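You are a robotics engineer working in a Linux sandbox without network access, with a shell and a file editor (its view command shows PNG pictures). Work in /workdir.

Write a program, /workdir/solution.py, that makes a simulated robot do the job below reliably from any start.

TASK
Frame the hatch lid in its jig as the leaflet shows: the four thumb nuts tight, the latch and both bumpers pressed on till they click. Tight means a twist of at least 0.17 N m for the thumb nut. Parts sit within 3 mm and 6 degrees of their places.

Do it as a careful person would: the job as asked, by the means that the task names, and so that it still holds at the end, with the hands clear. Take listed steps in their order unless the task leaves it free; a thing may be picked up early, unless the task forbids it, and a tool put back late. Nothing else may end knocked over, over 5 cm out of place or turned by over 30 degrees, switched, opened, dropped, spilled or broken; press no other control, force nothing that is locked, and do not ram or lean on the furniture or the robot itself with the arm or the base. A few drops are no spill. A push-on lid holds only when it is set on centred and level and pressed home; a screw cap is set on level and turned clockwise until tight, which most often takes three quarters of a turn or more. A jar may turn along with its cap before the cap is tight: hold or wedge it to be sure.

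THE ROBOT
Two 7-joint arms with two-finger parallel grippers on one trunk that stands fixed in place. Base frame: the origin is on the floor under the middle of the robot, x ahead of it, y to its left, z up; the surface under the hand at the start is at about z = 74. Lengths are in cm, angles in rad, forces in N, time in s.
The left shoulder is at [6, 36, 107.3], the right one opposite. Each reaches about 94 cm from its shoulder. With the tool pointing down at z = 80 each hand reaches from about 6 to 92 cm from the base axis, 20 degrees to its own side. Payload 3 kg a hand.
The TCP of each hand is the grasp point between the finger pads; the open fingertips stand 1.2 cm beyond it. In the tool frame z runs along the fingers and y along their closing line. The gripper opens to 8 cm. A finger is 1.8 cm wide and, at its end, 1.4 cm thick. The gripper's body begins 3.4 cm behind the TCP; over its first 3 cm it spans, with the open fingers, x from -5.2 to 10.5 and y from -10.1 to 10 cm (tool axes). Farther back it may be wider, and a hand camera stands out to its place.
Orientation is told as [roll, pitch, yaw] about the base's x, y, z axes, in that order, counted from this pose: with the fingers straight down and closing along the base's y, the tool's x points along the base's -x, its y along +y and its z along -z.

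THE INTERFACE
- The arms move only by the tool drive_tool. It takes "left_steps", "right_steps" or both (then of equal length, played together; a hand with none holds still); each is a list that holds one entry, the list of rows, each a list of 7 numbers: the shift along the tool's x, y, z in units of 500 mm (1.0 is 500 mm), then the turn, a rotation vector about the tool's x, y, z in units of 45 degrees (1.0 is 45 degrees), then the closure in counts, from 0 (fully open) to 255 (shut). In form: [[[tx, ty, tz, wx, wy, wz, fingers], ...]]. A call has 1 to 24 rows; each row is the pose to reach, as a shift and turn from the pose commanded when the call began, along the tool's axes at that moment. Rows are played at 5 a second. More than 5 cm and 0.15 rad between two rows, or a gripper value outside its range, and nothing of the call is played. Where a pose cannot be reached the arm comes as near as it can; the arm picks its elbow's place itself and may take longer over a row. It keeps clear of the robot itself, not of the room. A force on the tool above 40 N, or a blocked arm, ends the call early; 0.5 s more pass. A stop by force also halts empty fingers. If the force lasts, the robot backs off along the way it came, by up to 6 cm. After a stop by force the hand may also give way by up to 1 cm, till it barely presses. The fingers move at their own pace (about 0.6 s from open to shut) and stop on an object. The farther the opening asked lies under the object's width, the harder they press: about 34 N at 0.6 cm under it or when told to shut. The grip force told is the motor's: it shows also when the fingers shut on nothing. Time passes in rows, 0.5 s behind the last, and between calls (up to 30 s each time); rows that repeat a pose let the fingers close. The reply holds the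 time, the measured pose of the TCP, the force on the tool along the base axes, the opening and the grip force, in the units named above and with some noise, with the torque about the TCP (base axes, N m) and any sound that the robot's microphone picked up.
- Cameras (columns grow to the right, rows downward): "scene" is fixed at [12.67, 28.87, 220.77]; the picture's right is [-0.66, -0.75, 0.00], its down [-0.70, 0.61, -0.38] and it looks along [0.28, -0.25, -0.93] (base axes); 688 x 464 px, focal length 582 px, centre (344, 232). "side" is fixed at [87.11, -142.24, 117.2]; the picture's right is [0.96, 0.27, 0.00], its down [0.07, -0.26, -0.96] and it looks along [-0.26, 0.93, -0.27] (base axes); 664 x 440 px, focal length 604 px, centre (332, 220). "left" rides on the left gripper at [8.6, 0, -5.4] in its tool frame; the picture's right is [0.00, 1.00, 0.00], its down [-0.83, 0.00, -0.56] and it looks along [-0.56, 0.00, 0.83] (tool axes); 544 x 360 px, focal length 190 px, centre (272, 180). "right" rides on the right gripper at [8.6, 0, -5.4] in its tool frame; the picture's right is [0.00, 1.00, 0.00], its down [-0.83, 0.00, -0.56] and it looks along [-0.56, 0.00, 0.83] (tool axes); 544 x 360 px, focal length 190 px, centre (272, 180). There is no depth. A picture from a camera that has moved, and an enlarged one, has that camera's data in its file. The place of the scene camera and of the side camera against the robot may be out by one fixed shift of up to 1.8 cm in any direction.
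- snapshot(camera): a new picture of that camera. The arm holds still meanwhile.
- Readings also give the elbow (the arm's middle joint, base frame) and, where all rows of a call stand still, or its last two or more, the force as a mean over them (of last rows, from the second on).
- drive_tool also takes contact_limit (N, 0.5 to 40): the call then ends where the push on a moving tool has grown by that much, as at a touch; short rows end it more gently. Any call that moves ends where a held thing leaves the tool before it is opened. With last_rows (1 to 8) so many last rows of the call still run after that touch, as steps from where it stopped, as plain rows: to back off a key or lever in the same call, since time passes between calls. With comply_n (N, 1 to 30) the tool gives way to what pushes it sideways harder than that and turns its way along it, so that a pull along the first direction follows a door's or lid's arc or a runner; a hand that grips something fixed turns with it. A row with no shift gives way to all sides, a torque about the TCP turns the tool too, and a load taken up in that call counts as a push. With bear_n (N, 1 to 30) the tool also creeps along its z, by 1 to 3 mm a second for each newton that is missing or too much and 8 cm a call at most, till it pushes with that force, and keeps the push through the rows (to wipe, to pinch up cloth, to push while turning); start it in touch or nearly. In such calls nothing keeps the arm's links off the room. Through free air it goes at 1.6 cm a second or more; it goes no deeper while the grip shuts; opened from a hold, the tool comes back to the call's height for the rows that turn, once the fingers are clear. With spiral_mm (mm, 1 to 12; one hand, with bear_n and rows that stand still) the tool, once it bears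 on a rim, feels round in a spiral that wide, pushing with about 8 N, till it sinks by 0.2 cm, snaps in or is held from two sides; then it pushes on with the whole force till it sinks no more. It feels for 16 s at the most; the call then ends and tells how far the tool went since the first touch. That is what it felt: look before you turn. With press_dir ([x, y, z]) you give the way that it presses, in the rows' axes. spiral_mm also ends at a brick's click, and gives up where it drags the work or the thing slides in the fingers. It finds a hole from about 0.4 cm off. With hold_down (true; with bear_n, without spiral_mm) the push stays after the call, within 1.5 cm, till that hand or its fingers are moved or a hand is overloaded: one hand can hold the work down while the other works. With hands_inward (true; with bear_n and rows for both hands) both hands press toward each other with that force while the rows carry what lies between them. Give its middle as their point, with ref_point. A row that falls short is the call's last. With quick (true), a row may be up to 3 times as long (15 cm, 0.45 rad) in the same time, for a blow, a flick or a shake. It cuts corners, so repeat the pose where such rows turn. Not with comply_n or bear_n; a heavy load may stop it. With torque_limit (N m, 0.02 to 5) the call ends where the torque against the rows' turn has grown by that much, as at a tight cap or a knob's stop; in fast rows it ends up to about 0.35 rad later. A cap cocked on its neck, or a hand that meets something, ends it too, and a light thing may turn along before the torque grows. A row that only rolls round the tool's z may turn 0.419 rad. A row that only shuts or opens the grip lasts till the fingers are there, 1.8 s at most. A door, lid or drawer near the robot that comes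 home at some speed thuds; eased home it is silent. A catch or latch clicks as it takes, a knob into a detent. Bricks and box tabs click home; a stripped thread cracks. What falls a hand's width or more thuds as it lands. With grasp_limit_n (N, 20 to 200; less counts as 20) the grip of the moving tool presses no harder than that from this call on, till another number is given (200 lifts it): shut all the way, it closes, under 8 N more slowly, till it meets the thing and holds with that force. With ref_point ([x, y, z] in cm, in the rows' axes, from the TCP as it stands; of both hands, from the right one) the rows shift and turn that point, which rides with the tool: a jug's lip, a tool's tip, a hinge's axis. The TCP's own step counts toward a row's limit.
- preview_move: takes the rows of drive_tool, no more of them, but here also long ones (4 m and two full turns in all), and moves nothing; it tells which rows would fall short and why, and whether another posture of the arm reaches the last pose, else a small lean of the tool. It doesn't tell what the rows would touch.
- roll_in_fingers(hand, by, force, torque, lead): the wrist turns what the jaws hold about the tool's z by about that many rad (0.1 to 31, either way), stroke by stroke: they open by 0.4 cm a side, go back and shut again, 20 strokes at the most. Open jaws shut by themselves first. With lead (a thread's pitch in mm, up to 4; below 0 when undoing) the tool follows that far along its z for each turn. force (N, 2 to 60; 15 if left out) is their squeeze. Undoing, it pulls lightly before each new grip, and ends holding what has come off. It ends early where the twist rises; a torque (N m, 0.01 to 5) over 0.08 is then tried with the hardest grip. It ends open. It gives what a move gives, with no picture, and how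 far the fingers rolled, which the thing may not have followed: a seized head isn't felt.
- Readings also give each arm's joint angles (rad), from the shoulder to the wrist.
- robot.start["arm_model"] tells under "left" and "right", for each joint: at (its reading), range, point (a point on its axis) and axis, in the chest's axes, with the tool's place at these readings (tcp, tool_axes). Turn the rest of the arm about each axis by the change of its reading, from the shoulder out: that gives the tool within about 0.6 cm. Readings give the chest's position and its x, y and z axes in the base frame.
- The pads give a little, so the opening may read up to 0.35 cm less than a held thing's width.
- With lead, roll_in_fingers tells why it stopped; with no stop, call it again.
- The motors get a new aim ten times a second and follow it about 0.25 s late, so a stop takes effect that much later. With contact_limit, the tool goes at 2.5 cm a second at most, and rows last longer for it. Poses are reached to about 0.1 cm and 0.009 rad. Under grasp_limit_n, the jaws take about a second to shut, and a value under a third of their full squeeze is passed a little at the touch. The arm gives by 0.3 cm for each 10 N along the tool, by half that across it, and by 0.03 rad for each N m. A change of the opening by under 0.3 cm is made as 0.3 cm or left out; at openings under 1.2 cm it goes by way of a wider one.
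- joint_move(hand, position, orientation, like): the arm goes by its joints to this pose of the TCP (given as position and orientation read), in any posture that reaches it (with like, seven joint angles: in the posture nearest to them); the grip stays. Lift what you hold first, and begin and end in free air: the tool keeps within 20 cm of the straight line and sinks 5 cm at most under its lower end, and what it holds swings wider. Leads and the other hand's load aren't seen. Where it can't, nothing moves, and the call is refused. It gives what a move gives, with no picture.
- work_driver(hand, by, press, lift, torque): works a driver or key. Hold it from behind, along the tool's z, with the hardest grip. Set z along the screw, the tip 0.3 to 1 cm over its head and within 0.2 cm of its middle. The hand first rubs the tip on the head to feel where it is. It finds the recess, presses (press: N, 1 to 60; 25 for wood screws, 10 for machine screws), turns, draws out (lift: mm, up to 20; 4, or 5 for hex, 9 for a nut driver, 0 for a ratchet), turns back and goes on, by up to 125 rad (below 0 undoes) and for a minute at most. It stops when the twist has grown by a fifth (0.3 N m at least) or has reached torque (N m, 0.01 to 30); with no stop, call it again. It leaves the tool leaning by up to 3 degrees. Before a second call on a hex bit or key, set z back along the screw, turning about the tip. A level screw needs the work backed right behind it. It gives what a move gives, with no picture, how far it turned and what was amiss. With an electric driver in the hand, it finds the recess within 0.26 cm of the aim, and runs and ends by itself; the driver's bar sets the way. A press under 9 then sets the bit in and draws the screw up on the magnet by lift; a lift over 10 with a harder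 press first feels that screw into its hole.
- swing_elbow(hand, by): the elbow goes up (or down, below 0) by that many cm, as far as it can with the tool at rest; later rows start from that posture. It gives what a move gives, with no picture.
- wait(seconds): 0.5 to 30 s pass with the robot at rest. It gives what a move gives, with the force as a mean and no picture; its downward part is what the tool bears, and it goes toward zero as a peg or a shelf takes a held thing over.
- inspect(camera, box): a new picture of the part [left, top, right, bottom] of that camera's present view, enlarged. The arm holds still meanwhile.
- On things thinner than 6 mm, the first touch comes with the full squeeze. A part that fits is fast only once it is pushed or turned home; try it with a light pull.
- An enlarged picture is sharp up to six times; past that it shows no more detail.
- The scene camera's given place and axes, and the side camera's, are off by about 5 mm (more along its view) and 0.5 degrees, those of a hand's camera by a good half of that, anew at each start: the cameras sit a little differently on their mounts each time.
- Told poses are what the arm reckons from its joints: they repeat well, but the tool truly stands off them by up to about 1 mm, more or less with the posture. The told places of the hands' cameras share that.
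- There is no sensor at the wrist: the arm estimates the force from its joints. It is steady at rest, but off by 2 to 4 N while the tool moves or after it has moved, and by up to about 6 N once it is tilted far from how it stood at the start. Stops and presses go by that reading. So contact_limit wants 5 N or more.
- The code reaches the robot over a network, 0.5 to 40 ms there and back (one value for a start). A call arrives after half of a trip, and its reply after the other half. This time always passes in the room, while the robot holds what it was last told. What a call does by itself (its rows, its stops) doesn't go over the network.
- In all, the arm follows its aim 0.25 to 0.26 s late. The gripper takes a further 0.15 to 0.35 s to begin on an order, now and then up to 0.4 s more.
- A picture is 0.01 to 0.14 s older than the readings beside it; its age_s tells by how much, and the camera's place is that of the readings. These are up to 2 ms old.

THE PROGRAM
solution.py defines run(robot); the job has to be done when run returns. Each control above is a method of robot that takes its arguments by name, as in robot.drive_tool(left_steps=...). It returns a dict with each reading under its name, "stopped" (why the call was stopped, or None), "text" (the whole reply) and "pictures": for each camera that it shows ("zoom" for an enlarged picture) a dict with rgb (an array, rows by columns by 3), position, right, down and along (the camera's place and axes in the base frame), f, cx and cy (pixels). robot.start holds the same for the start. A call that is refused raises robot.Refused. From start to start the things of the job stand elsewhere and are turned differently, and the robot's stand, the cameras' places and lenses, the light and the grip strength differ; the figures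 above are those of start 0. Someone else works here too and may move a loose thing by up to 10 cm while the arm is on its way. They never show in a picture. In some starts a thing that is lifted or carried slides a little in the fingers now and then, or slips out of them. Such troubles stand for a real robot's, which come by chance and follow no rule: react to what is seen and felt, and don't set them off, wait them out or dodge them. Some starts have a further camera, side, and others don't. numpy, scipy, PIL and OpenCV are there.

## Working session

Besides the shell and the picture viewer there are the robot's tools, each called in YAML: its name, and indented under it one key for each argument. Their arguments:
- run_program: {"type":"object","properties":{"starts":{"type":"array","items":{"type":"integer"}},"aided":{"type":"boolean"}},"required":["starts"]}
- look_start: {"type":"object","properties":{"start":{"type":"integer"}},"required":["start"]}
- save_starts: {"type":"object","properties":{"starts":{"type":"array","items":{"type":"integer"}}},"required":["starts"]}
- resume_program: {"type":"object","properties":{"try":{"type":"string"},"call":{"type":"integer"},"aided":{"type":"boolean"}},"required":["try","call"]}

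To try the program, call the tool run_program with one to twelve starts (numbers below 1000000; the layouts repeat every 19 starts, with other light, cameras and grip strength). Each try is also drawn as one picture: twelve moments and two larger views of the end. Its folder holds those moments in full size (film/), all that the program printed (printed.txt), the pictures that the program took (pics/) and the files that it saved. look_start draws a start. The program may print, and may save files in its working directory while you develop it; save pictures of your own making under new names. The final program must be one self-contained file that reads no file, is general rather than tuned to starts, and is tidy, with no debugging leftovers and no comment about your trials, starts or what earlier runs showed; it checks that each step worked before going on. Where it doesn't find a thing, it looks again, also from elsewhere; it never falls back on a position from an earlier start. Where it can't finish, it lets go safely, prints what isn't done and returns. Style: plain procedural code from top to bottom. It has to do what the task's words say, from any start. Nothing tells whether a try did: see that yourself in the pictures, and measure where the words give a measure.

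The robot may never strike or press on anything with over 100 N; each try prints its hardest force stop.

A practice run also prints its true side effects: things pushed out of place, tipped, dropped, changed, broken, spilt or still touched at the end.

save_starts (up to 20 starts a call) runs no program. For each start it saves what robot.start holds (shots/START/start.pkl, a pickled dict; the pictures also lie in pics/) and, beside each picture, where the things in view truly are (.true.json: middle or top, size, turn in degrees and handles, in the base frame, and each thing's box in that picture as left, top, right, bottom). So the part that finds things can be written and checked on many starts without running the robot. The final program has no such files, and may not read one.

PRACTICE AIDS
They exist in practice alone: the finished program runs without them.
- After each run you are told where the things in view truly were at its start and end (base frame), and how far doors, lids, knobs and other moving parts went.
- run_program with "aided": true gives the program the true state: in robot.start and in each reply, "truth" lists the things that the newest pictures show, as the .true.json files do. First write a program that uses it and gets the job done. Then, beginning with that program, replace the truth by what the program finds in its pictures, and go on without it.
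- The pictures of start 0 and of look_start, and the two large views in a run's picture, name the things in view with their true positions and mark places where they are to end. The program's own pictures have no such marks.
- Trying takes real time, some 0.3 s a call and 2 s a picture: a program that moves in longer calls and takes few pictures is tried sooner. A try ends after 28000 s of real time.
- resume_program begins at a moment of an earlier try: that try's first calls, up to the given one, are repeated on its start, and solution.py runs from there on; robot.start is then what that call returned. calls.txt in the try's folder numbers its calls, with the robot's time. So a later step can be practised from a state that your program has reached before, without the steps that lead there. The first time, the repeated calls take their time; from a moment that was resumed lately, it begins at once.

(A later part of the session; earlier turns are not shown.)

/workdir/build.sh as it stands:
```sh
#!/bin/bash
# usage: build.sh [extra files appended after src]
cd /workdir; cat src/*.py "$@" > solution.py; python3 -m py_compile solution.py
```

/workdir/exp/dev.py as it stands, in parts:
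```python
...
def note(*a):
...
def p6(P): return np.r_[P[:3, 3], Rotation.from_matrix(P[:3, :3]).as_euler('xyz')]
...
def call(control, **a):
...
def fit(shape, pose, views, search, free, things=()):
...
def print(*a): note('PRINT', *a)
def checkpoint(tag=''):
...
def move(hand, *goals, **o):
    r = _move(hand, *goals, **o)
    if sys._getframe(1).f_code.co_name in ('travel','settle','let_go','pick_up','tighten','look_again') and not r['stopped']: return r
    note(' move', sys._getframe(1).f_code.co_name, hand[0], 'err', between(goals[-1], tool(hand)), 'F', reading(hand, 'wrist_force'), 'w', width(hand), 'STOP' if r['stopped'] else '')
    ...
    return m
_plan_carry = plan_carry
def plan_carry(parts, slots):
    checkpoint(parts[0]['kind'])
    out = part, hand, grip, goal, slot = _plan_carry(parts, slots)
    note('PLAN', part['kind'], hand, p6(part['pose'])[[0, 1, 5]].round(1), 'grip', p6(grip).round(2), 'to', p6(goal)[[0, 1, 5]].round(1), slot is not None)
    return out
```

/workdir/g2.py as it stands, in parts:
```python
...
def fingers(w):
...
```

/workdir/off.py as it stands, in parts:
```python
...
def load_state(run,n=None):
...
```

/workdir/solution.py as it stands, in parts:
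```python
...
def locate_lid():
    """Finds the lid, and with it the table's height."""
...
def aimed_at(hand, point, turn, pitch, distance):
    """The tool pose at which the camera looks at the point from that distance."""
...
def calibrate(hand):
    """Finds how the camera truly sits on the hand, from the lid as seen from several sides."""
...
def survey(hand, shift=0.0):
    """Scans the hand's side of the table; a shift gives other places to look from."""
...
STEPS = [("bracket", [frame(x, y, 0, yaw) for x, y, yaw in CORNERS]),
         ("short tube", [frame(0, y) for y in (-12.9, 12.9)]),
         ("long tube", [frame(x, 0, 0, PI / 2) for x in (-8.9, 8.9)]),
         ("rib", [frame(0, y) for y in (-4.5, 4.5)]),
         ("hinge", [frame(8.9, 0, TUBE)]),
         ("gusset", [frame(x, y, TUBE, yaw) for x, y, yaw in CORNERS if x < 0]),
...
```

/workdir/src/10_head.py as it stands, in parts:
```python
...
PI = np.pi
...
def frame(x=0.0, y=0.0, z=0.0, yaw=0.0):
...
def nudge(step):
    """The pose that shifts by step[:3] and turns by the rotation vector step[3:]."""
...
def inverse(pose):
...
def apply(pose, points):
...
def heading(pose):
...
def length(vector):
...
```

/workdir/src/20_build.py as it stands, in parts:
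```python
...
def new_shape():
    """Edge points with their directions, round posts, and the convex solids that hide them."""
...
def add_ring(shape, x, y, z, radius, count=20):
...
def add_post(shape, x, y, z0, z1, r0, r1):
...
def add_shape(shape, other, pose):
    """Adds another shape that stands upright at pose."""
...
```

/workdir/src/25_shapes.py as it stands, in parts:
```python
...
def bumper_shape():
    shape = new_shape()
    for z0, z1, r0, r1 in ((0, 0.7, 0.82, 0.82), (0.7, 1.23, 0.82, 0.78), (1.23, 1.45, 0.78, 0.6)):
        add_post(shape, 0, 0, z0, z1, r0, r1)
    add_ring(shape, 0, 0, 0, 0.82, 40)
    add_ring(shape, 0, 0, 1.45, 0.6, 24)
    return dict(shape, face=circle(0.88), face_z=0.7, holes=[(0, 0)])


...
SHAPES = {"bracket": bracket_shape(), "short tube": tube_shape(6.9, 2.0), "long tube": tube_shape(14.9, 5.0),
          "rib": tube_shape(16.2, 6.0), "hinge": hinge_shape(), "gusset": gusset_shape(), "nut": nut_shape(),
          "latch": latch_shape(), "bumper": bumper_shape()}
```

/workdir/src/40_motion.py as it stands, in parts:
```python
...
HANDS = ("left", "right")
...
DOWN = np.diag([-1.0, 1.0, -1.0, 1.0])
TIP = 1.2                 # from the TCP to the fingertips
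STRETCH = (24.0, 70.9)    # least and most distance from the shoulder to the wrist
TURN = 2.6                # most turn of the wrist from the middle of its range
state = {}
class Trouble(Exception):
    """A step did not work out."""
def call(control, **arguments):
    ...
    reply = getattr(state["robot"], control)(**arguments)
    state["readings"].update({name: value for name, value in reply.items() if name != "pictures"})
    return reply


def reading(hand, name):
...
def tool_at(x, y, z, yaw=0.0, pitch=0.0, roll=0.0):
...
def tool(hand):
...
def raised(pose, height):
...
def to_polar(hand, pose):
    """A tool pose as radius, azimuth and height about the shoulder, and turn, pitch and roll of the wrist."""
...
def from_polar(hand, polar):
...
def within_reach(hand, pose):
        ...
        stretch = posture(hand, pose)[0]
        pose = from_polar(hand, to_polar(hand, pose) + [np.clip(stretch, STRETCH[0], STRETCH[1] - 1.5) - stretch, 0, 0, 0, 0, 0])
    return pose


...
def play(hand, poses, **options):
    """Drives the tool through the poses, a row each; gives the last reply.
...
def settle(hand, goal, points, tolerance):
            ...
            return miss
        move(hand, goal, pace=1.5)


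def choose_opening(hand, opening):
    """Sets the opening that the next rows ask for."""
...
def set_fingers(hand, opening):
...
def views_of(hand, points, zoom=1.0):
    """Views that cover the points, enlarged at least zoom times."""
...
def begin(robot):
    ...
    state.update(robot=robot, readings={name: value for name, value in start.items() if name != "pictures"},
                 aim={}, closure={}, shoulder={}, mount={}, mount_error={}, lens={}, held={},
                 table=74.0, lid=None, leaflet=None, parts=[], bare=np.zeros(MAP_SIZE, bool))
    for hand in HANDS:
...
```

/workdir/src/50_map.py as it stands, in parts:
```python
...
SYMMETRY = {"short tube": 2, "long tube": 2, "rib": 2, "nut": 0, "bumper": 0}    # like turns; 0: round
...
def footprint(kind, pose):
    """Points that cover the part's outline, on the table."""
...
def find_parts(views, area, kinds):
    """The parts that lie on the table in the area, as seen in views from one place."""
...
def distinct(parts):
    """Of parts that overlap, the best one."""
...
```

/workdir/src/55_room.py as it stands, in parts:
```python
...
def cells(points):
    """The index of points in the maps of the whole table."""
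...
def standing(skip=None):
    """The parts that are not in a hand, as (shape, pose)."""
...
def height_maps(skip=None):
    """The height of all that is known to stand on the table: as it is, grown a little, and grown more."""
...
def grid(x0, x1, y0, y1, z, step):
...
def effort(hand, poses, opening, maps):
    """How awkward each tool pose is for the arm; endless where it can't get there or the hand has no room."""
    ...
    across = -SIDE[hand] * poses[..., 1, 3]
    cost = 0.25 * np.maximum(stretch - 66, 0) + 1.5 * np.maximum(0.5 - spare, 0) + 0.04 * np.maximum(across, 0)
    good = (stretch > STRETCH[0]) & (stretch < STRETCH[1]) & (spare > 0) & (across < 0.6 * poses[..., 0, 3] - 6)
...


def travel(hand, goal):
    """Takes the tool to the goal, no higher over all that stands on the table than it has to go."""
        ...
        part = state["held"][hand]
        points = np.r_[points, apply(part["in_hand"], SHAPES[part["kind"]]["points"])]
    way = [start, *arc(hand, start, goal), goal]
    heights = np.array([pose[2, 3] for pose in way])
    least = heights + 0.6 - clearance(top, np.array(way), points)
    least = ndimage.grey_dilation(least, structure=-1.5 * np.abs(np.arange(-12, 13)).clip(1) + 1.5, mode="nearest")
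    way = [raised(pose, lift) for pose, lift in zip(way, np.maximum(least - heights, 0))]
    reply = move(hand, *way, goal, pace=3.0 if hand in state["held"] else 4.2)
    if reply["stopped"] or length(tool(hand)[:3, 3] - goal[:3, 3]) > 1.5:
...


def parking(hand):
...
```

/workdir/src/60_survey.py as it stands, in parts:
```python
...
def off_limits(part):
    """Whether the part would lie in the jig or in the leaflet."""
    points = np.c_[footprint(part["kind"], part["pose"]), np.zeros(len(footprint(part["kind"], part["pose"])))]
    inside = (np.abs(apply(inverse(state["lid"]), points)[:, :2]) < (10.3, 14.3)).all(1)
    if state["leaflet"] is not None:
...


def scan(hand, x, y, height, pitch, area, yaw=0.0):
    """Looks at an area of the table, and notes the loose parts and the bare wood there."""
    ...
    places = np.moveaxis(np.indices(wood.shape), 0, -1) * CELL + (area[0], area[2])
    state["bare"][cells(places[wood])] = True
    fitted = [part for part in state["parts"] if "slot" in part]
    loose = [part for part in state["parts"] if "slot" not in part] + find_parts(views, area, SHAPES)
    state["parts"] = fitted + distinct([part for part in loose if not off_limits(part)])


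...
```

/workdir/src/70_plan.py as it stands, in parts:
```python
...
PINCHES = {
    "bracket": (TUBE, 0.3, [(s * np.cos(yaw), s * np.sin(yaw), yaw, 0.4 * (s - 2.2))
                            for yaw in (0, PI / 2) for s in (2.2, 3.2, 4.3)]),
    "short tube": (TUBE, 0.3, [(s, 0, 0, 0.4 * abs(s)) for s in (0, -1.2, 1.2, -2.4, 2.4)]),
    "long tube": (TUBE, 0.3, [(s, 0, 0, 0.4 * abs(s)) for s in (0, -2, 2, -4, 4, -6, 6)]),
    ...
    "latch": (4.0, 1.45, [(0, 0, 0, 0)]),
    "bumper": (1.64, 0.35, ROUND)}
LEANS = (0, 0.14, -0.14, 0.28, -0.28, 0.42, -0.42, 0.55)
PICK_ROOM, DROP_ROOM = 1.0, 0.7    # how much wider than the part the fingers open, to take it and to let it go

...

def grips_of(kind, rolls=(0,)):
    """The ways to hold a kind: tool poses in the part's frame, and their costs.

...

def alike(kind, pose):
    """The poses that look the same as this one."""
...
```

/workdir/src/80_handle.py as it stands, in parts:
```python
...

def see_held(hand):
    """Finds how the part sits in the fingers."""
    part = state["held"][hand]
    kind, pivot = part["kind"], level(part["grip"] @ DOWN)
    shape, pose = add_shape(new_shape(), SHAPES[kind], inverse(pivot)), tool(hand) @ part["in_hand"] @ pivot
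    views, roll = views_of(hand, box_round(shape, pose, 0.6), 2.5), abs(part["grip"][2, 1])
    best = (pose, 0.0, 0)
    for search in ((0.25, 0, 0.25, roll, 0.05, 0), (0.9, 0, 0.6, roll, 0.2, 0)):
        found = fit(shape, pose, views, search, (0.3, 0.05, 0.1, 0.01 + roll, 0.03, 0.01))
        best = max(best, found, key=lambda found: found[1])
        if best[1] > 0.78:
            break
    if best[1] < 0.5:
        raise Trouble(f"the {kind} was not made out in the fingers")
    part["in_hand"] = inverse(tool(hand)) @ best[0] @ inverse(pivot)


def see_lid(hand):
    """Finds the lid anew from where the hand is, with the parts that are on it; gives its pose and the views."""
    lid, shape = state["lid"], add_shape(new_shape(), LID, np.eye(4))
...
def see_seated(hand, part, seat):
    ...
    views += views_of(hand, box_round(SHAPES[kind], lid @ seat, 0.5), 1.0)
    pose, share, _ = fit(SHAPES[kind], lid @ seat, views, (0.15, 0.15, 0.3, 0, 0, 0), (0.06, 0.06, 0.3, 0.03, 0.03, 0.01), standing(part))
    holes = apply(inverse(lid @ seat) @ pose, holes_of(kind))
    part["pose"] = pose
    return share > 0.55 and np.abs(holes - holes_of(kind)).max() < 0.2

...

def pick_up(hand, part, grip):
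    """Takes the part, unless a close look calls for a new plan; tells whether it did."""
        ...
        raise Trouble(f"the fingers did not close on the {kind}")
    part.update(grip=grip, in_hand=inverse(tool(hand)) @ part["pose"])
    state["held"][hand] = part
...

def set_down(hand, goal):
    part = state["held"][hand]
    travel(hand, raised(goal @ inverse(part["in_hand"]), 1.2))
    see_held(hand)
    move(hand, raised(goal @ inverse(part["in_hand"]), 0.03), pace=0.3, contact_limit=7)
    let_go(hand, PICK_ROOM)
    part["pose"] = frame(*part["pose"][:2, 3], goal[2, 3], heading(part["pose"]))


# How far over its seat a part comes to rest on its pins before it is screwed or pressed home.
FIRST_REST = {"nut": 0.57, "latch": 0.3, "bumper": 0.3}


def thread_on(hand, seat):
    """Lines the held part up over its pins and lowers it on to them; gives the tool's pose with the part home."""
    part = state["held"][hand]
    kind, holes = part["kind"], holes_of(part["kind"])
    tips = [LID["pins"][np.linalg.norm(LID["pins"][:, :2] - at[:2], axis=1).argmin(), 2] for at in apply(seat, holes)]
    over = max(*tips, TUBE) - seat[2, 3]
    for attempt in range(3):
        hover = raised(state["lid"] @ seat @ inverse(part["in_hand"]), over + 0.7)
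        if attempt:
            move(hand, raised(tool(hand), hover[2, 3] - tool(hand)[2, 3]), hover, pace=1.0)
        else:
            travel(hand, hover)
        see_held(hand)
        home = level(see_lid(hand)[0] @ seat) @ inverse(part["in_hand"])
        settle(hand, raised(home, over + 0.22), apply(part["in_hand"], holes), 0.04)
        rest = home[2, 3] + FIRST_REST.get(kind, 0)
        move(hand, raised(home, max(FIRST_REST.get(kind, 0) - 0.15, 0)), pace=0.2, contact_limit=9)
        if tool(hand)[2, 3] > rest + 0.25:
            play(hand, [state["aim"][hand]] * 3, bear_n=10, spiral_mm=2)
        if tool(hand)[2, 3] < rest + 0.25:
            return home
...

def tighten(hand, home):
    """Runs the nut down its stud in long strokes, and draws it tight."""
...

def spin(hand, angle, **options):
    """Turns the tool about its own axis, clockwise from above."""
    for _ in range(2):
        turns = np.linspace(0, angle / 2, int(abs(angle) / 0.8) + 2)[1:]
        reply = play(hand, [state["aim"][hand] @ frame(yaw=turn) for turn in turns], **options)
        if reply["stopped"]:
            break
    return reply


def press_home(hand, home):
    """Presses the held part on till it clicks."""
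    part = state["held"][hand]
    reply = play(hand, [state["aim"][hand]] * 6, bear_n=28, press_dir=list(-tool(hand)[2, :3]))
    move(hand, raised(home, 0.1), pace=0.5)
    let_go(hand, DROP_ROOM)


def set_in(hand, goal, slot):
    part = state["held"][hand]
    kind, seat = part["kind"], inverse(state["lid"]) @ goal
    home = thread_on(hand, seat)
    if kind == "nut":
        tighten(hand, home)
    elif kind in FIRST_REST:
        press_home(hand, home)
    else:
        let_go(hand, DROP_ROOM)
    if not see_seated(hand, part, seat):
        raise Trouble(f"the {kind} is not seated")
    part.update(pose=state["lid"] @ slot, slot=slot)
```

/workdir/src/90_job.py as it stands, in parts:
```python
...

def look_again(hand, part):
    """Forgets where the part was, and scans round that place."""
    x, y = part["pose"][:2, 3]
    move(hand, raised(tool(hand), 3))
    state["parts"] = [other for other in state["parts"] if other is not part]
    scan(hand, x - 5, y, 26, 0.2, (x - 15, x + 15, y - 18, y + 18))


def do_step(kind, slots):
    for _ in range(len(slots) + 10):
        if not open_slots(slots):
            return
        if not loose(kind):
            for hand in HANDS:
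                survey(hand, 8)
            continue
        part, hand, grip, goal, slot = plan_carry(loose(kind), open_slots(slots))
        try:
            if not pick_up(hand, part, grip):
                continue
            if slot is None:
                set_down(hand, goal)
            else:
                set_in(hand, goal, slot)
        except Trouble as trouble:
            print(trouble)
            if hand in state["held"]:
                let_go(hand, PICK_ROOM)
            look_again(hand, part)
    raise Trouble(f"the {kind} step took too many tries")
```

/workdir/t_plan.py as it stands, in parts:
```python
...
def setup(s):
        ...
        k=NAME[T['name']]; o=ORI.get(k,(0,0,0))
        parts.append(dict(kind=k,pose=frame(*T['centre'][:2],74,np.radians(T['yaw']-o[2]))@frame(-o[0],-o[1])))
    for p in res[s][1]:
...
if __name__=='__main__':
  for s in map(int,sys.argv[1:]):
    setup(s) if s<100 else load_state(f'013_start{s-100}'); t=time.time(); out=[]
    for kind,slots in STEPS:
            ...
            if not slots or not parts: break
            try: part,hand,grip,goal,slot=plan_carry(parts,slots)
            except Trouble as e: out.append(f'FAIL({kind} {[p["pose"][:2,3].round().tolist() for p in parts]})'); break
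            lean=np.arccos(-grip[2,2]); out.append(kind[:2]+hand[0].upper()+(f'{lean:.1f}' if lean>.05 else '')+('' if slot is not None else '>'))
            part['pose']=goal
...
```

View /tmp/m.png

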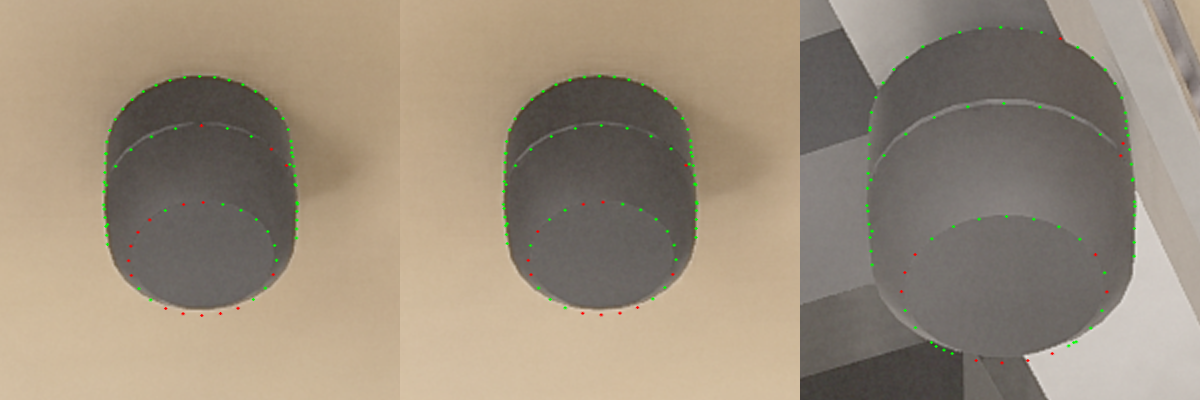

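```bash
cd /workdir && cp -r src /tmp/src_v1 && python3 - <<'EOF'
import re
def sub(f,a,b):
    s=open(f).read(); assert s.count(a)==1,(f,a,s.count(a)); open(f,'w').write(s.replace(a,b))
sub('src/25_shapes.py',"""((0, 0.7, 0.82, 0.82), (0.7, 1.23, 0.82, 0.78), (1.23, 1.45, 0.78, 0.6)):
        add_post(shape, 0, 0, z0, z1, r0, r1)
    add_ring(shape, 0, 0, 0, 0.82, 40)
    add_ring(shape, 0, 0, 1.45, 0.6, 24)
""","""((0, 0.73, 0.845, 0.845), (0.73, 1.23, 0.845, 0.8), (1.23, 1.44, 0.8, 0.61)):
        add_post(shape, 0, 0, z0, z1, r0, r1)
    for z, radius, count in ((0, 0.845, 40), (0.73, 0.845, 20), (1.44, 0.61, 24)):
        add_ring(shape, 0, 0, z, radius, count)
""")
sub('src/40_motion.py',"""name != "pictures"})
    return reply
""","""name != "pictures"})
    state["heard"] += str(reply.get("heard", ""))
    return reply
""")
sub('src/40_motion.py',"""        move(hand, goal, pace=1.5)
""","""        if move(hand, goal, pace=0.5, contact_limit=10)["stopped"]:
            raise Trouble(f"the {hand} hand met something")
""")
sub('src/40_motion.py',"lens={}, held={},\n","lens={}, held={}, heard=\"\", setbacks=0,\n")
sub('src/55_room.py',"""        points = np.r_[points, apply(part["in_hand"], SHAPES[part["kind"]]["points"])]
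""","""        points = np.r_[points, apply(part["in_hand"], SHAPES[part["kind"]]["points"])]
    else:
        top = np.maximum(top, state["table"] + 3)
""")
sub('src/55_room.py',"pace=3.0 if","pace=2.5 if")
sub('src/60_survey.py',"< (10.3, 14.3)","< (12, 16)")
sub('src/60_survey.py',"""    state["bare"][cells(places[wood])] = True
    fitted = [part for part in state["parts"] if "slot" in part]
    loose = [part for part in state["parts"] if "slot" not in part] + find_parts(views, area, SHAPES)
    state["parts"] = fitted + distinct([part for part in loose if not off_limits(part)])
""","""    state["bare"][cells(places[wood])] = True
    fitted = [part for part in state["parts"] if "slot" in part]
    found = [part for part in find_parts(views, area, SHAPES) if not off_limits(part)]
    state["parts"] = fitted + distinct([part for part in state["parts"] if "slot" not in part] + found)
""")
s=open('src/70_plan.py').read()
s=s.replace('"bumper": (1.64,','"bumper": (1.69,')
a=s.index('def grips_of'); b=s.index('def alike')
s=s[:a]+'''def grips_of(kind):
    """The ways to grip a kind: tool poses in the part's frame as it is taken and as it is held, and their costs.

    The tool may lean along the pinched wall. It may also roll across it; the wall then squares up in the fingers.
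    """
    _, low, places = PINCHES[kind]
    rolls = ROLLS if SYMMETRY.get(kind, 1) else (0,)
    taken, held, costs = [], [], []
    for (x, y, yaw, cost), flip, lean, roll in itertools.product(places, (0, PI), LEANS, rolls):
        dip = 0.85 * abs(np.sin(lean)) + max((opening_for(kind, PICK_ROOM) / 2 + 1.4) * abs(np.sin(roll)) - 0.17, 0)
        tips, leaning = frame(x, y, low + dip + 0.3, yaw + flip), tool_at(0, 0, 0, pitch=lean) @ frame(z=0.3 - TIP)
        taken.append(tips @ nudge((0, 0, 0, roll, 0, 0)) @ leaning)
        held.append(tips @ leaning)
        costs.append(cost + 5 * abs(lean) + 14 * abs(roll))
    return np.array(taken), np.array(held), costs + state["setbacks"] * DICE.random(len(costs))


'''+s[b:]
s=s.replace("PICK_ROOM, DROP_ROOM =","ROLLS = (0, 0.13, -0.13, 0.24, -0.24)\nDICE = np.random.default_rng(0)    # varies the choice of grip after a setback\nPICK_ROOM, DROP_ROOM =")
a=s.index('def plan_carry')
s=s[:a]+'''def plan_carry(parts, slots):
    """The best carry that brings one of the parts into a slot, or to a place from where it gets there better.

    Gives the part, the hand, the grip as taken and as held, the goal, and the slot or None; None if there is no way.
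    """
    kind, lid = parts[0]["kind"], state["lid"]
    taken, held, costs = grips_of(kind)
    opening, carries, known = opening_for(kind, PICK_ROOM), [], []
    goals = [(slot, lid @ pose) for slot in slots for pose in alike(kind, slot)]
    for part in parts:
        maps = height_maps(part)
        taking = np.array([effort(hand, part["pose"] @ taken, opening, maps) for hand in HANDS]) + doubt(part)
        fitting = np.array([[fitting_effort(hand, kind, goal @ held, maps) for hand in HANDS] for _, goal in goals])
        total = taking + fitting + 1.5 * costs
        goal, hand, grip = np.unravel_index(total.argmin(), total.shape)
        carries.append((total.min(), part, HANDS[hand], taken[grip], held[grip], *goals[goal][::-1]))
        known.append((part, maps, taking + costs, fitting.min(0) + 1.5 * costs))
    for part, maps, taking, fitting in known:
        if min(carry[0] for carry in carries) < 4 or np.isinf(taking.min()):
            continue
        firsts, seconds = np.argsort(taking.min(0))[:24], np.argsort(fitting.min(0))[:48]
        for rest in itertools.islice(resting_places(kind, maps, lid[:2, 3] - (6, 0)), 120):
            turned = np.array(alike(kind, rest))
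            first = taking[:, firsts] + np.stack([effort(hand, turned[:, None] @ held[firsts], opening, maps) for hand in HANDS], 1)
            second = fitting[:, seconds] + [effort(hand, rest @ taken[seconds], opening, maps) for hand in HANDS]
            turn, hand, grip = np.unravel_index(first.argmin(), first.shape)
            cost = 3.5 + 0.6 * first.min() + second.min() + 0.4 * doubt(part) + 0.03 * length(rest[:2, 3] - lid[:2, 3])
            carries.append((cost, part, HANDS[hand], taken[firsts[grip]], held[firsts[grip]], turned[turn], None))
    best = min(carries, key=lambda carry: carry[0])
    return best[1:] if np.isfinite(best[0]) else None


def plan_rake(part):
    """A way to drag a part that can't be gripped where it lies: the hand, and the tool's first and last pose."""
    kind, table = part["kind"], state["table"]
    outline, maps, without = footprint(kind, part["pose"]), height_maps(), height_maps(part)
    taken, _, costs = grips_of(kind)
    middle, top, rakes = outline.mean(0), np.concatenate(SHAPES[kind]["corners"])[:, 2].max(), []
    for yaw, far in itertools.product(np.arange(16) * PI / 8, (3.5, 8)):
        way = frame(yaw=yaw)[:2, 0]
        along, aside = ((outline - middle) @ frame(yaw=yaw)[:2, :2]).T
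        if without[1][cells(outline[:, None] + np.linspace(0, far, 9)[:, None] * way)].max() > table + 0.05:
            continue
        after = frame(*far * way) @ part["pose"] @ taken
        gain = min(20, *((effort(hand, after, opening_for(kind, PICK_ROOM), without) + costs).min() for hand in HANDS))
        for hand, lean, flip in itertools.product(HANDS, (0.2, 0.4, 0.55), (0, PI)):
            x, y = middle + (along[np.abs(aside) < 1.6].min() - 1.5 - top * np.tan(lean)) * way
            first = tool_at(x, y, table + 0.15 + 0.9 * np.sin(lean), yaw, lean) @ frame(z=-TIP, yaw=flip)
            stroke = np.array([frame(*step * way) @ first for step in np.linspace(0, far + 0.6, 6)])
            cost = effort(hand, first[None], 0, maps)[0] + effort(hand, stroke, 0, without).max()
            rakes.append((cost + gain + 0.1 * length(middle + far * way - state["lid"][:2, 3]), hand, first, stroke[-1]))
    best = min(rakes, key=lambda rake: rake[0], default=(np.inf,))
    if np.isinf(best[0]):
        raise Trouble(f"no way was found to get at a {kind}")
    return best[1:]
'''
open('src/70_plan.py','w').write(s)

s=open('src/80_handle.py').read()
a=s.index('def see_held'); b=s.index('def see_lid')
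s=s[:a]+'''def see_held(hand):
    """Finds how the part sits in the fingers."""
    part = state["held"][hand]
    kind, pivot = part["kind"], level(part["grip"] @ DOWN)
    shape, pose = add_shape(new_shape(), SHAPES[kind], inverse(pivot)), tool(hand) @ part["in_hand"] @ pivot
    views = views_of(hand, box_round(shape, pose, 0.6), 2.5)
    if SYMMETRY.get(kind, 1):
        best = fit(shape, pose, views, (0.25, 0, 0.25, 0, 0.05, 0), (0.3, 0.05, 0.1, 0.01, 0.03, 0.01))
    else:
        best = fit(shape, pose, views, (0.25, 0, 0, 0, 0, 0), (0.3, 0.05, 0.02, 0.005, 0.005, 0))
    if best[1] < 0.78:
        slid = fit(shape, pose, views, (0.9, 0, 0.6, 0, 0.2, 0), (0.3, 0.05, 0.1, 0.01, 0.03, 0.01))
        best = slid if slid[1] > best[1] + 0.08 else best
    if best[1] < 0.5:
        raise Trouble(f"the {kind} was not made out in the fingers")
    part["in_hand"] = inverse(tool(hand)) @ best[0] @ inverse(pivot)


'''+s[b:]
s=s.replace('''    pose, share, _ = fit(SHAPES[kind], lid @ seat, views, (0.15, 0.15, 0.3, 0, 0, 0), (0.06, 0.06, 0.3, 0.03, 0.03, 0.01), standing(part))
''','''    play_ = 0.15 if SYMMETRY.get(kind, 1) else 0
    pose, share, _ = fit(SHAPES[kind], lid @ seat, views, (play_, play_, 0.3, 0, 0, 0), (0.06, 0.06, 0.3, 0.03, 0.03, 0.01), standing(part))
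'''.replace('play_','slack'))
s=s.replace("np.abs(holes - holes_of(kind)).max() < 0.2","(np.abs(holes - holes_of(kind)) < (0.2, 0.2, 0.25)).all()")
s=s.replace("def pick_up(hand, part, grip):","def pick_up(hand, part, grip, held_grip):")
s=s.replace('''    part.update(grip=grip, in_hand=inverse(tool(hand)) @ part["pose"])''','''    part.update(grip=held_grip, in_hand=inverse(tool(hand)) @ goal @ inverse(held_grip))''')
a=s.index('def set_down'); b=s.index('# How far over its seat')
s=s[:a]+'''def set_down(hand, goal):
    part = state["held"][hand]
    travel(hand, raised(goal @ inverse(part["in_hand"]), 1.2))
    move(hand, raised(goal @ inverse(part["in_hand"]), 0.03), pace=0.3, contact_limit=7)
    let_go(hand, PICK_ROOM)
    part["pose"] = frame(*part["pose"][:2, 3], goal[2, 3], heading(part["pose"]))


def put_aside(hand):
    """Lays the held part on the nearest free place that the hand gets to."""
    part, maps = state["held"][hand], height_maps()
    kind, now = part["kind"], tool(hand)
    move(hand, raised(now, 1.5), pace=1.0)
    rests = np.array([pose for rest in itertools.islice(resting_places(kind, maps, now[:2, 3]), 60) for pose in alike(kind, rest)])
    costs = effort(hand, rests @ inverse(part["in_hand"]), opening_for(kind, PICK_ROOM), maps) if len(rests) else [np.inf]
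    if np.isfinite(min(costs)):
        set_down(hand, rests[np.argmin(costs + 0.02 * np.arange(len(costs)))])
    else:
        move(hand, raised(now, state["table"] + TIP - now[2, 3]), pace=0.4, contact_limit=7)
        let_go(hand, PICK_ROOM)


def rake(hand, first, last):
    """Drags a part over the table with the closed fingertips."""
    choose_opening(hand, 0)
    travel(hand, raised(first, 3.5))
    if move(hand, first, pace=0.4, contact_limit=8)["stopped"] and tool(hand)[2, 3] > first[2, 3] + 0.3:
        raise Trouble("the fingers met something behind the part")
    move(hand, last, pace=0.5, contact_limit=12)
    move(hand, state["aim"][hand] @ frame(z=-4), pace=1.5)


'''+s[b:]
s=s.replace('FIRST_REST = {"nut": 0.57, "latch": 0.3, "bumper": 0.3}','FIRST_REST = {"nut": 0.57, "latch": 0.25, "bumper": 0.2}\nPITCH = 0.1     # of the studs\' thread\nTWIST = 0.25    # N m to which a nut is drawn up')
a=s.index('def tighten')
s=s[:a]+'''def spin(hand, angle, **options):
    """Turns the tool about its own axis, clockwise from above."""
    turns = np.linspace(0, angle / 2, int(abs(angle) / 0.8) + 2)[1:]
    for _ in range(2):
        if play(hand, [state["aim"][hand] @ frame(yaw=turn) for turn in turns], **options)["stopped"]:
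            return


def stroke(hand, home, height):
    """Turns the wrist back with open fingers, and then turns the nut by a long stroke; gives its angle."""
    radius, azimuth = to_polar(hand, home)[:2]
    if hand not in state["held"]:
        set_fingers(hand, opening_for("nut", PICK_ROOM))
        spin(hand, to_polar(hand, tool(hand))[3] - 2.4)
    state["held"].pop(hand, None)
    turn = to_polar(hand, tool(hand))[3]
    move(hand, from_polar(hand, (radius, azimuth, home[2, 3] + height - 0.12, turn, 0, 0)), pace=1.0)
    set_fingers(hand, 0)
    spin(hand, turn + 2.4, torque_limit=0.6)
    return turn - to_polar(hand, tool(hand))[3]


def tighten(hand, home):
    """Runs the nut down its stud and draws it up; tells whether the twist was felt."""
    run, tight = 0.0, False
    for _ in range(14):
        run += stroke(hand, home, max(FIRST_REST["nut"] - PITCH * run / (2 * PI), 0))
        if run > 38:
            reply = call("roll_in_fingers", hand=hand, by=3.0, lead=10 * PITCH, force=30, torque=TWIST)
            state["aim"][hand], tight = tool(hand), "twist" in str(reply["stopped"])
            if tight:
                break
    set_fingers(hand, opening_for("nut", PICK_ROOM))
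    move(hand, raised(state["aim"][hand], 4.5), pace=1.5)
    return tight


def press(hand):
    """Presses straight down, and eases off again; tells whether the part has clicked."""
    down = [float(share) for share in -tool(hand)[2, :3]]
    for force in (14, 27, 30):
        play(hand, [state["aim"][hand]] * 5, bear_n=force, press_dir=down)
        if force > 20 and "snap" in state["heard"]:
            break
    else:
        move(hand, raised(tool(hand), -0.15), pace=0.1)
    play(hand, [state["aim"][hand]] * 5, bear_n=3, press_dir=down)
    return "snap" in state["heard"]


def set_in(hand, goal, slot):
    """Fits the held part into its slot, makes it fast, and checks it."""
    part = state["held"][hand]
    kind, seat, state["heard"] = part["kind"], inverse(state["lid"]) @ goal, ""
    home = thread_on(hand, seat)
    if kind == "nut":
        part["fast"] = tighten(hand, home)
    else:
        part["fast"] = kind not in FIRST_REST or press(hand)
        let_go(hand, DROP_ROOM)
    if not see_seated(hand, part, seat):
        raise Trouble(f"the {kind} is not seated")
    if not part["fast"]:
        print(f"the {kind} is not fast")
    part.update(pose=state["lid"] @ slot, slot=slot)
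'''
open('src/80_handle.py','w').write(s)

s=open('src/90_job.py').read()
a=s.index('def look_again')
s=s[:a]+'''def look_again(hand, part):
    """Forgets where the part was, and scans round that place."""
    x, y = part["pose"][:2, 3]
    state["parts"] = [other for other in state["parts"] if other is not part]
    scan(hand, x - 5, y, 26, 0.2, (x - 15, x + 15, y - 18, y + 18))


def do_step(kind, slots):
    state["setbacks"] = 0
    while open_slots(slots):
        state["setbacks"] += 0.0
        if state["setbacks"] > 6:
            raise Trouble(f"the {kind} step took too many tries")
        if not loose(kind):
            raise Trouble(f"no {kind} was found")
        carry = plan_carry(loose(kind), open_slots(slots))
        if carry is None:
            part = max(loose(kind), key=lambda part: part["share"])
            hand, first, last = plan_rake(part)
            rake(hand, first, last)
            state["setbacks"] += 1
            look_again(hand, part)
            continue
        part, hand, grip, held_grip, goal, slot = carry
        try:
            if not pick_up(hand, part, grip, held_grip):
                state["setbacks"] += 0.3
            elif slot is None:
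                state["setbacks"] += 0.3
                set_down(hand, goal)
            else:
                set_in(hand, goal, slot)
        except Trouble as trouble:
            print(trouble)
            state["setbacks"] += 1
            if hand in state["held"]:
                put_aside(hand)
            move(hand, raised(tool(hand), 3))
            look_again(hand, part)
'''
open('src/90_job.py','w').write(s)

s=open('exp/dev.py').read()
a=s.index('_plan_carry = plan_carry')
s=s[:a]+'''_plan_carry = plan_carry
def plan_carry(parts, slots):
    checkpoint(parts[0]['kind'])
    out = _plan_carry(parts, slots)
    if out:
        part, hand, grip, held, goal, slot = out
        note('PLAN', part['kind'], hand, p6(part['pose'])[[0, 1, 5]].round(1), 'grip', p6(grip).round(2), 'to', p6(goal)[[0, 1, 5]].round(1), slot is not None)
    return out
_plan_rake = plan_rake
def plan_rake(part):
    out = _plan_rake(part); note('PLAN rake', part['kind'], out[0], p6(out[1]).round(2), p6(out[2])[:2].round(1)); return out
'''
s=s.replace("('travel','settle','let_go','pick_up','tighten','look_again')","('travel','settle','let_go','pick_up','tighten','stroke','look_again')")
open('exp/dev.py','w').write(s)

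s=open('t_plan.py').read()
s=s.replace("parts.append(dict(kind=k,","parts.append(dict(share=1,kind=k,")
s=s.replace("setup(s) if s<100 else load_state(f'013_start{s-100}'); t=time.time(); out=[]","setup(int(s)) if s.isdigit() else load_state(s,int(sorted(glob.glob(f'runs/{s}/state*.pkl'))[0][-8:-4])); t=time.time(); out=[]; state['setbacks']=0")
s=s.replace("for s in map(int,sys.argv[1:]):","for s in sys.argv[1:]:")
s=s.replace("""            try: part,hand,grip,goal,slot=plan_carry(parts,slots)
            except Trouble as e: out.append(f'FAIL({kind} {[p["pose"][:2,3].round().tolist() for p in parts]})'); break
""","""            c=plan_carry(parts,slots)
            if c is None:
                try: hand,a,b=plan_rake(parts[0])
                except Trouble as e: out.append(f'FAIL({kind} {[p["pose"][:2,3].round().tolist() for p in parts]})'); break
                parts[0]['pose']=frame(*(b-a)[:2,3]*.93)@parts[0]['pose']; out.append(f'RAKE({kind} {(b-a)[:2,3].round().tolist()} {np.arccos(-a[2,2]):.1f})'); continue
            part,hand,grip,held,goal,slot=c
""")
open('t_plan.py','w').write(s)
EOF
ls /tmp/det*.pkl; (python3 t_plan.py 015_start20 015_start21 013_start15 0 5 6 7 8 9 10 & python3 t_plan.py 015_start22 015_start23 013_start16 11 12 13 14 17 18; wait)
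```

```text
/tmp/det0.pkl
/tmp/det10.pkl
015_start22 3 ([25.0, 2.0], np.float64(-0.03)) brL brL brL brL shL shL0.3> shL loL loL0.3 riR riR hiL guL guL nuR nuR nuR nuR0.1> nuL laR buR buL
015_start23 3 ([23.0, 2.0], np.float64(-0.08)) brL brL brL brL shL shL loR loL0.3 riR riR0.6> riL hiR guL guL nuR nuR nuR nuR> nuL laR buR buR
013_start16 3 ([24.0, -2.0], np.float64(-0.02)) brL brL brL brL0.3 shL shL loR loR0.1 riR riR hiL> hiL guL guL nuR nuR nuL nuR> nuL laR buR buR
11 3 ([25.0, -4.0], np.float64(0.05)) brL brL brL brL shL shL loR0.3 loL0.3 riR riR hiL guL guL nuR nuR nuL nuR0.1> nuL laR buR buR
12 2 ([20.0, -4.0], np.float64(-0.12)) brL brL brL brL0.1 shL shL loR loL0.2 riL riR hiL guL guL nuL nuR nuL nuR laR buR buR
13 24 ([8.0, 6.0], np.float64(-0.0)) brL brL brL FAIL(bracket [[85.0, -2.0]]) shL FAIL(short tube [[89.0, 17.0]]) loR FAIL(long tube [[88.0, -39.0]]) riR riR RAKE(hinge [0.0, 9.0] 0.2) RAKE(hinge [4.0, 0.0] 0.5) RAKE(hinge [0.0, 4.0] 0.2) RAKE(hinge [0.0, -4.0] 0.2) RAKE(hinge [0.0, 4.0] 0.2) RAKE(hinge [0.0, -4.0] 0.2) RAKE(hinge [0.0, 4.0] 0.2) RAKE(hinge [0.0, -4.0] 0.2) RAKE(hinge [0.0, 4.0] 0.2) RAKE(hinge [0.0, -4.0] 0.2) RAKE(hinge [0.0, 4.0] 0.2) RAKE(hinge [0.0, -4.0] 0.2) guL guL0.1 nuR nuR RAKE(nut [0.0, 9.0] 0.2) RAKE(nut [0.0, 9.0] 0.2) RAKE(nut [-3.0, 8.0] 0.2) RAKE(nut [-2.0, 4.0] 0.2) RAKE(nut [9.0, 0.0] 0.2) RAKE(nut [-4.0, 0.0] 0.2) RAKE(nut [4.0, 2.0] 0.2) RAKE(nut [-4.0, -2.0] 0.2) RAKE(nut [4.0, 2.0] 0.2) RAKE(nut [-4.0, -2.0] 0.2) laR buR buR
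14 3 ([23.0, -1.0], np.float64(-0.0)) brL brL brL0.1 brL0.3> brR shL shL0.1 loR loR riR riR hiL> hiR guL guL nuR nuR nuR0.4> nuL laR buR buR0.1
17 3 ([23.0, -10.0], np.float64(-0.05)) brL brL brL brL shL shL loL loR0.1 riR riR0.2> riL hiL guL guL0.4 nuL nuR nuL nuR laR buR buR
18 19 ([8.0, 3.0], np.float64(-0.0)) brL brR brL FAIL(bracket [[75.0, 8.0]]) shL0.4 shL0.6> shR loR FAIL(long tube [[68.0, -21.0]]) riR riR0.1 RAKE(hinge [4.0, 2.0] 0.2) RAKE(hinge [0.0, 4.0] 0.2) RAKE(hinge [0.0, 4.0] 0.2) RAKE(hinge [0.0, -4.0] 0.2) RAKE(hinge [0.0, 4.0] 0.2) RAKE(hinge [0.0, -4.0] 0.2) RAKE(hinge [0.0, 4.0] 0.2) RAKE(hinge [0.0, -4.0] 0.2) RAKE(hinge [0.0, 4.0] 0.2) RAKE(hinge [0.0, -4.0] 0.2) RAKE(hinge [0.0, 4.0] 0.2) RAKE(hinge [0.0, -4.0] 0.2) guL guL nuR nuR RAKE(nut [6.0, 6.0] 0.2) RAKE(nut [3.0, -3.0] 0.2) RAKE(nut [4.0, -2.0] 0.2) RAKE(nut [0.0, 4.0] 0.4) RAKE(nut [4.0, 0.0] 0.2) RAKE(nut [2.0, -4.0] 0.2) RAKE(nut [-2.0, 4.0] 0.2) RAKE(nut [2.0, -4.0] 0.2) RAKE(nut [-2.0, 4.0] 0.2) RAKE(nut [2.0, -4.0] 0.2) laR buR
015_start20 2 ([23.0, 1.0], np.float64(-0.12)) brL brL brL brL shL shL loR loL0.2 riR riR hiL guL guL nuR nuR nuL nuL laR buR buR
015_start21 4 ([26.0, -0.0], np.float64(-0.0)) brL brL brL brL> brR shL0.1 shR loR loR> loL0.1 riR FAIL(rib [[89.0, -19.0]]) hiL> hiL0.4 guL guL nuR nuL nuR0.4> nuL nuR0.4> nuR laR buR buR
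013_start15 3 ([24.0, 1.0], np.float64(0.05)) brL brL brL brL shL shL loR loR riR riR hiR> hiR guL guL nuR nuR nuR nuL laR buR buR
0 2 ([24.0, -6.0], np.float64(-0.0)) brL brL brL brL0.3 shL shR0.1 loR loR riR riR hiR guL guL nuR nuR nuR nuR laR buR buR
5 3 ([22.0, 3.0], np.float64(0.02)) brL brL brL brL> brR shL shL loR loR riR riR0.4> riR hiR guL guL nuR nuL nuR nuR laR buR buR
6 2 ([8.0, 37.0], np.float64(0.1)) brL brL FAIL(bracket [[76.0, 35.0], [60.0, 34.0]]) shL shL0.1 loL loR riR riR hiL> hiL guL FAIL(gusset [[58.0, 47.0]]) nuR nuR nuL nuR laR buR buR
7 29 ([8.0, 8.0], np.float64(-0.0)) brL brL brL0.5> brR FAIL(bracket [[81.0, 19.0]]) shL FAIL(short tube [[84.0, 8.0]]) loR RAKE(long tube [-2.0, -4.0] 0.2) RAKE(long tube [-2.0, 4.0] 0.5) RAKE(long tube [2.0, 4.0] 0.2) RAKE(long tube [4.0, 0.0] 0.2) FAIL(long tube [[75.0, -18.0]]) riR riR0.3 RAKE(hinge [4.0, 0.0] 0.5) RAKE(hinge [0.0, -4.0] 0.2) RAKE(hinge [0.0, -4.0] 0.2) RAKE(hinge [0.0, 4.0] 0.2) RAKE(hinge [0.0, -4.0] 0.2) RAKE(hinge [0.0, 4.0] 0.2) RAKE(hinge [0.0, -4.0] 0.2) RAKE(hinge [0.0, 4.0] 0.2) RAKE(hinge [0.0, -4.0] 0.2) RAKE(hinge [0.0, 4.0] 0.2) RAKE(hinge [0.0, -4.0] 0.2) RAKE(hinge [0.0, 4.0] 0.2) guL guL nuR nuR RAKE(nut [3.0, 8.0] 0.2) RAKE(nut [3.0, 3.0] 0.2) RAKE(nut [-4.0, 2.0] 0.2) RAKE(nut [-3.0, 3.0] 0.2) RAKE(nut [4.0, 0.0] 0.2) RAKE(nut [-6.0, 6.0] 0.2) RAKE(nut [3.0, 8.0] 0.2) RAKE(nut [0.0, 4.0] 0.2) RAKE(nut [0.0, -4.0] 0.2) RAKE(nut [0.0, 4.0] 0.2) laR buR buR
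8 16 ([8.0, -7.0], np.float64(0.02)) brL brL brL FAIL(bracket [[64.0, 4.0]]) shL shL0.4 loR FAIL(long tube [[63.0, -12.0]]) riR riR0.3 RAKE(hinge [4.0, -2.0] 0.2) RAKE(hinge [0.0, -9.0] 0.2) RAKE(hinge [0.0, -4.0] 0.2) RAKE(hinge [0.0, 4.0] 0.2) RAKE(hinge [0.0, -4.0] 0.2) RAKE(hinge [0.0, 4.0] 0.2) RAKE(hinge [0.0, -4.0] 0.2) RAKE(hinge [0.0, 4.0] 0.2) RAKE(hinge [0.0, -4.0] 0.2) RAKE(hinge [0.0, 4.0] 0.2) RAKE(hinge [0.0, -4.0] 0.2) RAKE(hinge [0.0, 4.0] 0.2) guL guL nuR nuR RAKE(nut [-8.0, 3.0] 0.5) RAKE(nut [2.0, 4.0] 0.2) RAKE(nut [-2.0, 4.0] 0.2) RAKE(nut [4.0, 2.0] 0.2) FAIL(nut [[44.0, -16.0], [71.0, -39.0]]) laR FAIL(bumper [[67.0, -29.0]])
9 22 ([8.0, 6.0], np.float64(-0.0)) brL FAIL(bracket [[84.0, 25.0], [82.0, 13.0], [86.0, 40.0]]) shL shL loR RAKE(long tube [3.0, 8.0] 0.4) RAKE(long tube [3.0, 3.0] 0.6) RAKE(long tube [-4.0, 0.0] 0.2) FAIL(long tube [[59.0, -11.0]]) riR0.1 riR0.1 RAKE(hinge [0.0, -9.0] 0.2) RAKE(hinge [4.0, 0.0] 0.5) RAKE(hinge [0.0, -9.0] 0.2) RAKE(hinge [0.0, 4.0] 0.2) RAKE(hinge [0.0, -4.0] 0.2) RAKE(hinge [0.0, 4.0] 0.2) RAKE(hinge [0.0, -4.0] 0.2) RAKE(hinge [0.0, 4.0] 0.2) RAKE(hinge [0.0, -4.0] 0.2) RAKE(hinge [0.0, 4.0] 0.2) RAKE(hinge [0.0, -4.0] 0.2) RAKE(hinge [0.0, 4.0] 0.2) guL guL0.4 nuR nuR RAKE(nut [0.0, 9.0] 0.2) RAKE(nut [0.0, 9.0] 0.2) RAKE(nut [0.0, 4.0] 0.2) RAKE(nut [-3.0, -3.0] 0.4) RAKE(nut [0.0, 4.0] 0.2) RAKE(nut [4.0, 0.0] 0.2) FAIL(nut [[72.0, -10.0], [79.0, -32.0]]) FAIL(latch [[83.0, -9.0]]) buR buR
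10 3 ([28.0, -5.0], np.float64(0.0)) brL brL brL brL0.1> brR shL shL0.1 loR loR0.1 riR riR hiR> hiR guL guL nuR nuR nuR nuR> nuL laR buR buR
```

```bash
cd /workdir && cat > sub.py <<'EOF'
def sub(f,a,b):
    f='/workdir/'+f; s=open(f).read(); assert s.count(a)==1,(f,a,s.count(a)); open(f,'w').write(s.replace(a,b))
def cut(f,a,b,new):
    f='/workdir/'+f; s=open(f).read(); i=s.index(a); j=s.index(b,i) if b else len(s); open(f,'w').write(s[:i]+new+s[j:])
EOF
python3 - <<'EOF'
from sub import *
sub('src/40_motion.py',"STRETCH = (24.0, 70.9)","STRETCH = (24.0, 71.4)")
sub('src/40_motion.py',"STRETCH[1] - 1.5","STRETCH[1] - 2")
sub('src/55_room.py',"cost = 0.25 * np.maximum(stretch - 66, 0) + 1.5","cost = 0.25 * np.maximum(stretch - 66, 0) + 3 * np.maximum(stretch - 70.5, 0)\n    cost += 1.5")
sub('src/70_plan.py',"(0.2, 0.4, 0.55), (0, PI)","(0.2, 0.45, 0.7), (0, PI)")
sub('src/70_plan.py',".min() - 1.5 - top * np.tan(lean))",".min() - 0.9 * np.cos(lean) - top * np.tan(lean) - 0.5)")
EOF
python3 t_plan.py 015_start21
cat > exp/t2.py <<'EOF'
_look_again = look_again
def look_again(hand, part):
    checkpoint('lost'); note('LOST', part['kind'], p6(part['pose']).round(2))
    P = part['pose'][:3, 3]; maps = height_maps(); got = []
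    choose_opening(hand, 8)
    poses = np.array([aimed_at(hand, P, t, p, 22) for t in (0, 0.8, -0.8, 1.6, -1.6, 2.2, -2.2) for p in (0.3, 0, -0.3)])
    poses = poses[np.isfinite(effort(hand, poses, 8, maps))]
    eyes = (poses @ state['mount'][hand])[:, :3, 3]
    if len(poses):
        i, j = np.unravel_index(np.linalg.norm(eyes[:, None] - eyes, axis=2).argmax(), (len(eyes),) * 2)
        for k in (0, i, j):
            travel(hand, poses[k]); got.append(views_of(hand, P + grid(-11, 11, -11, 11, 0, 5), 2.4))
    pickle.dump((part, got), open(f'lost{_N[0]:04d}.pkl', 'wb'))
    _look_again(hand, part)
def run(robot):
    begin(robot)
    try:
        locate_lid()
        for hand in HANDS: calibrate(hand); survey(hand)
        checkpoint('surveyed')
        for kind, slots in STEPS: do_step(kind, slots)
        checkpoint('end')
        for hand in HANDS: travel(hand, parking(hand))
        builtins.print('all done')
    except Exception as e:
        note(traceback.format_exc()); builtins.print(repr(e))
EOF
./build.sh exp/dev.py exp/t2.py; python3 -m pyflakes solution.py 2>&1 | grep -v redefin | head
```

```text
015_start21 5 ([26.0, -0.0], np.float64(-0.0)) brL brL brL brL> brR shL0.1 shR loR loR> loL0.1 riR RAKE(rib [-4.0, 0.0] 0.7) riR0.2> riL hiL> hiL0.4 guL guL nuR nuL nuR0.4> nuL nuR0.4> nuR laR buR buR
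python3.13: No module named pyflakes
```

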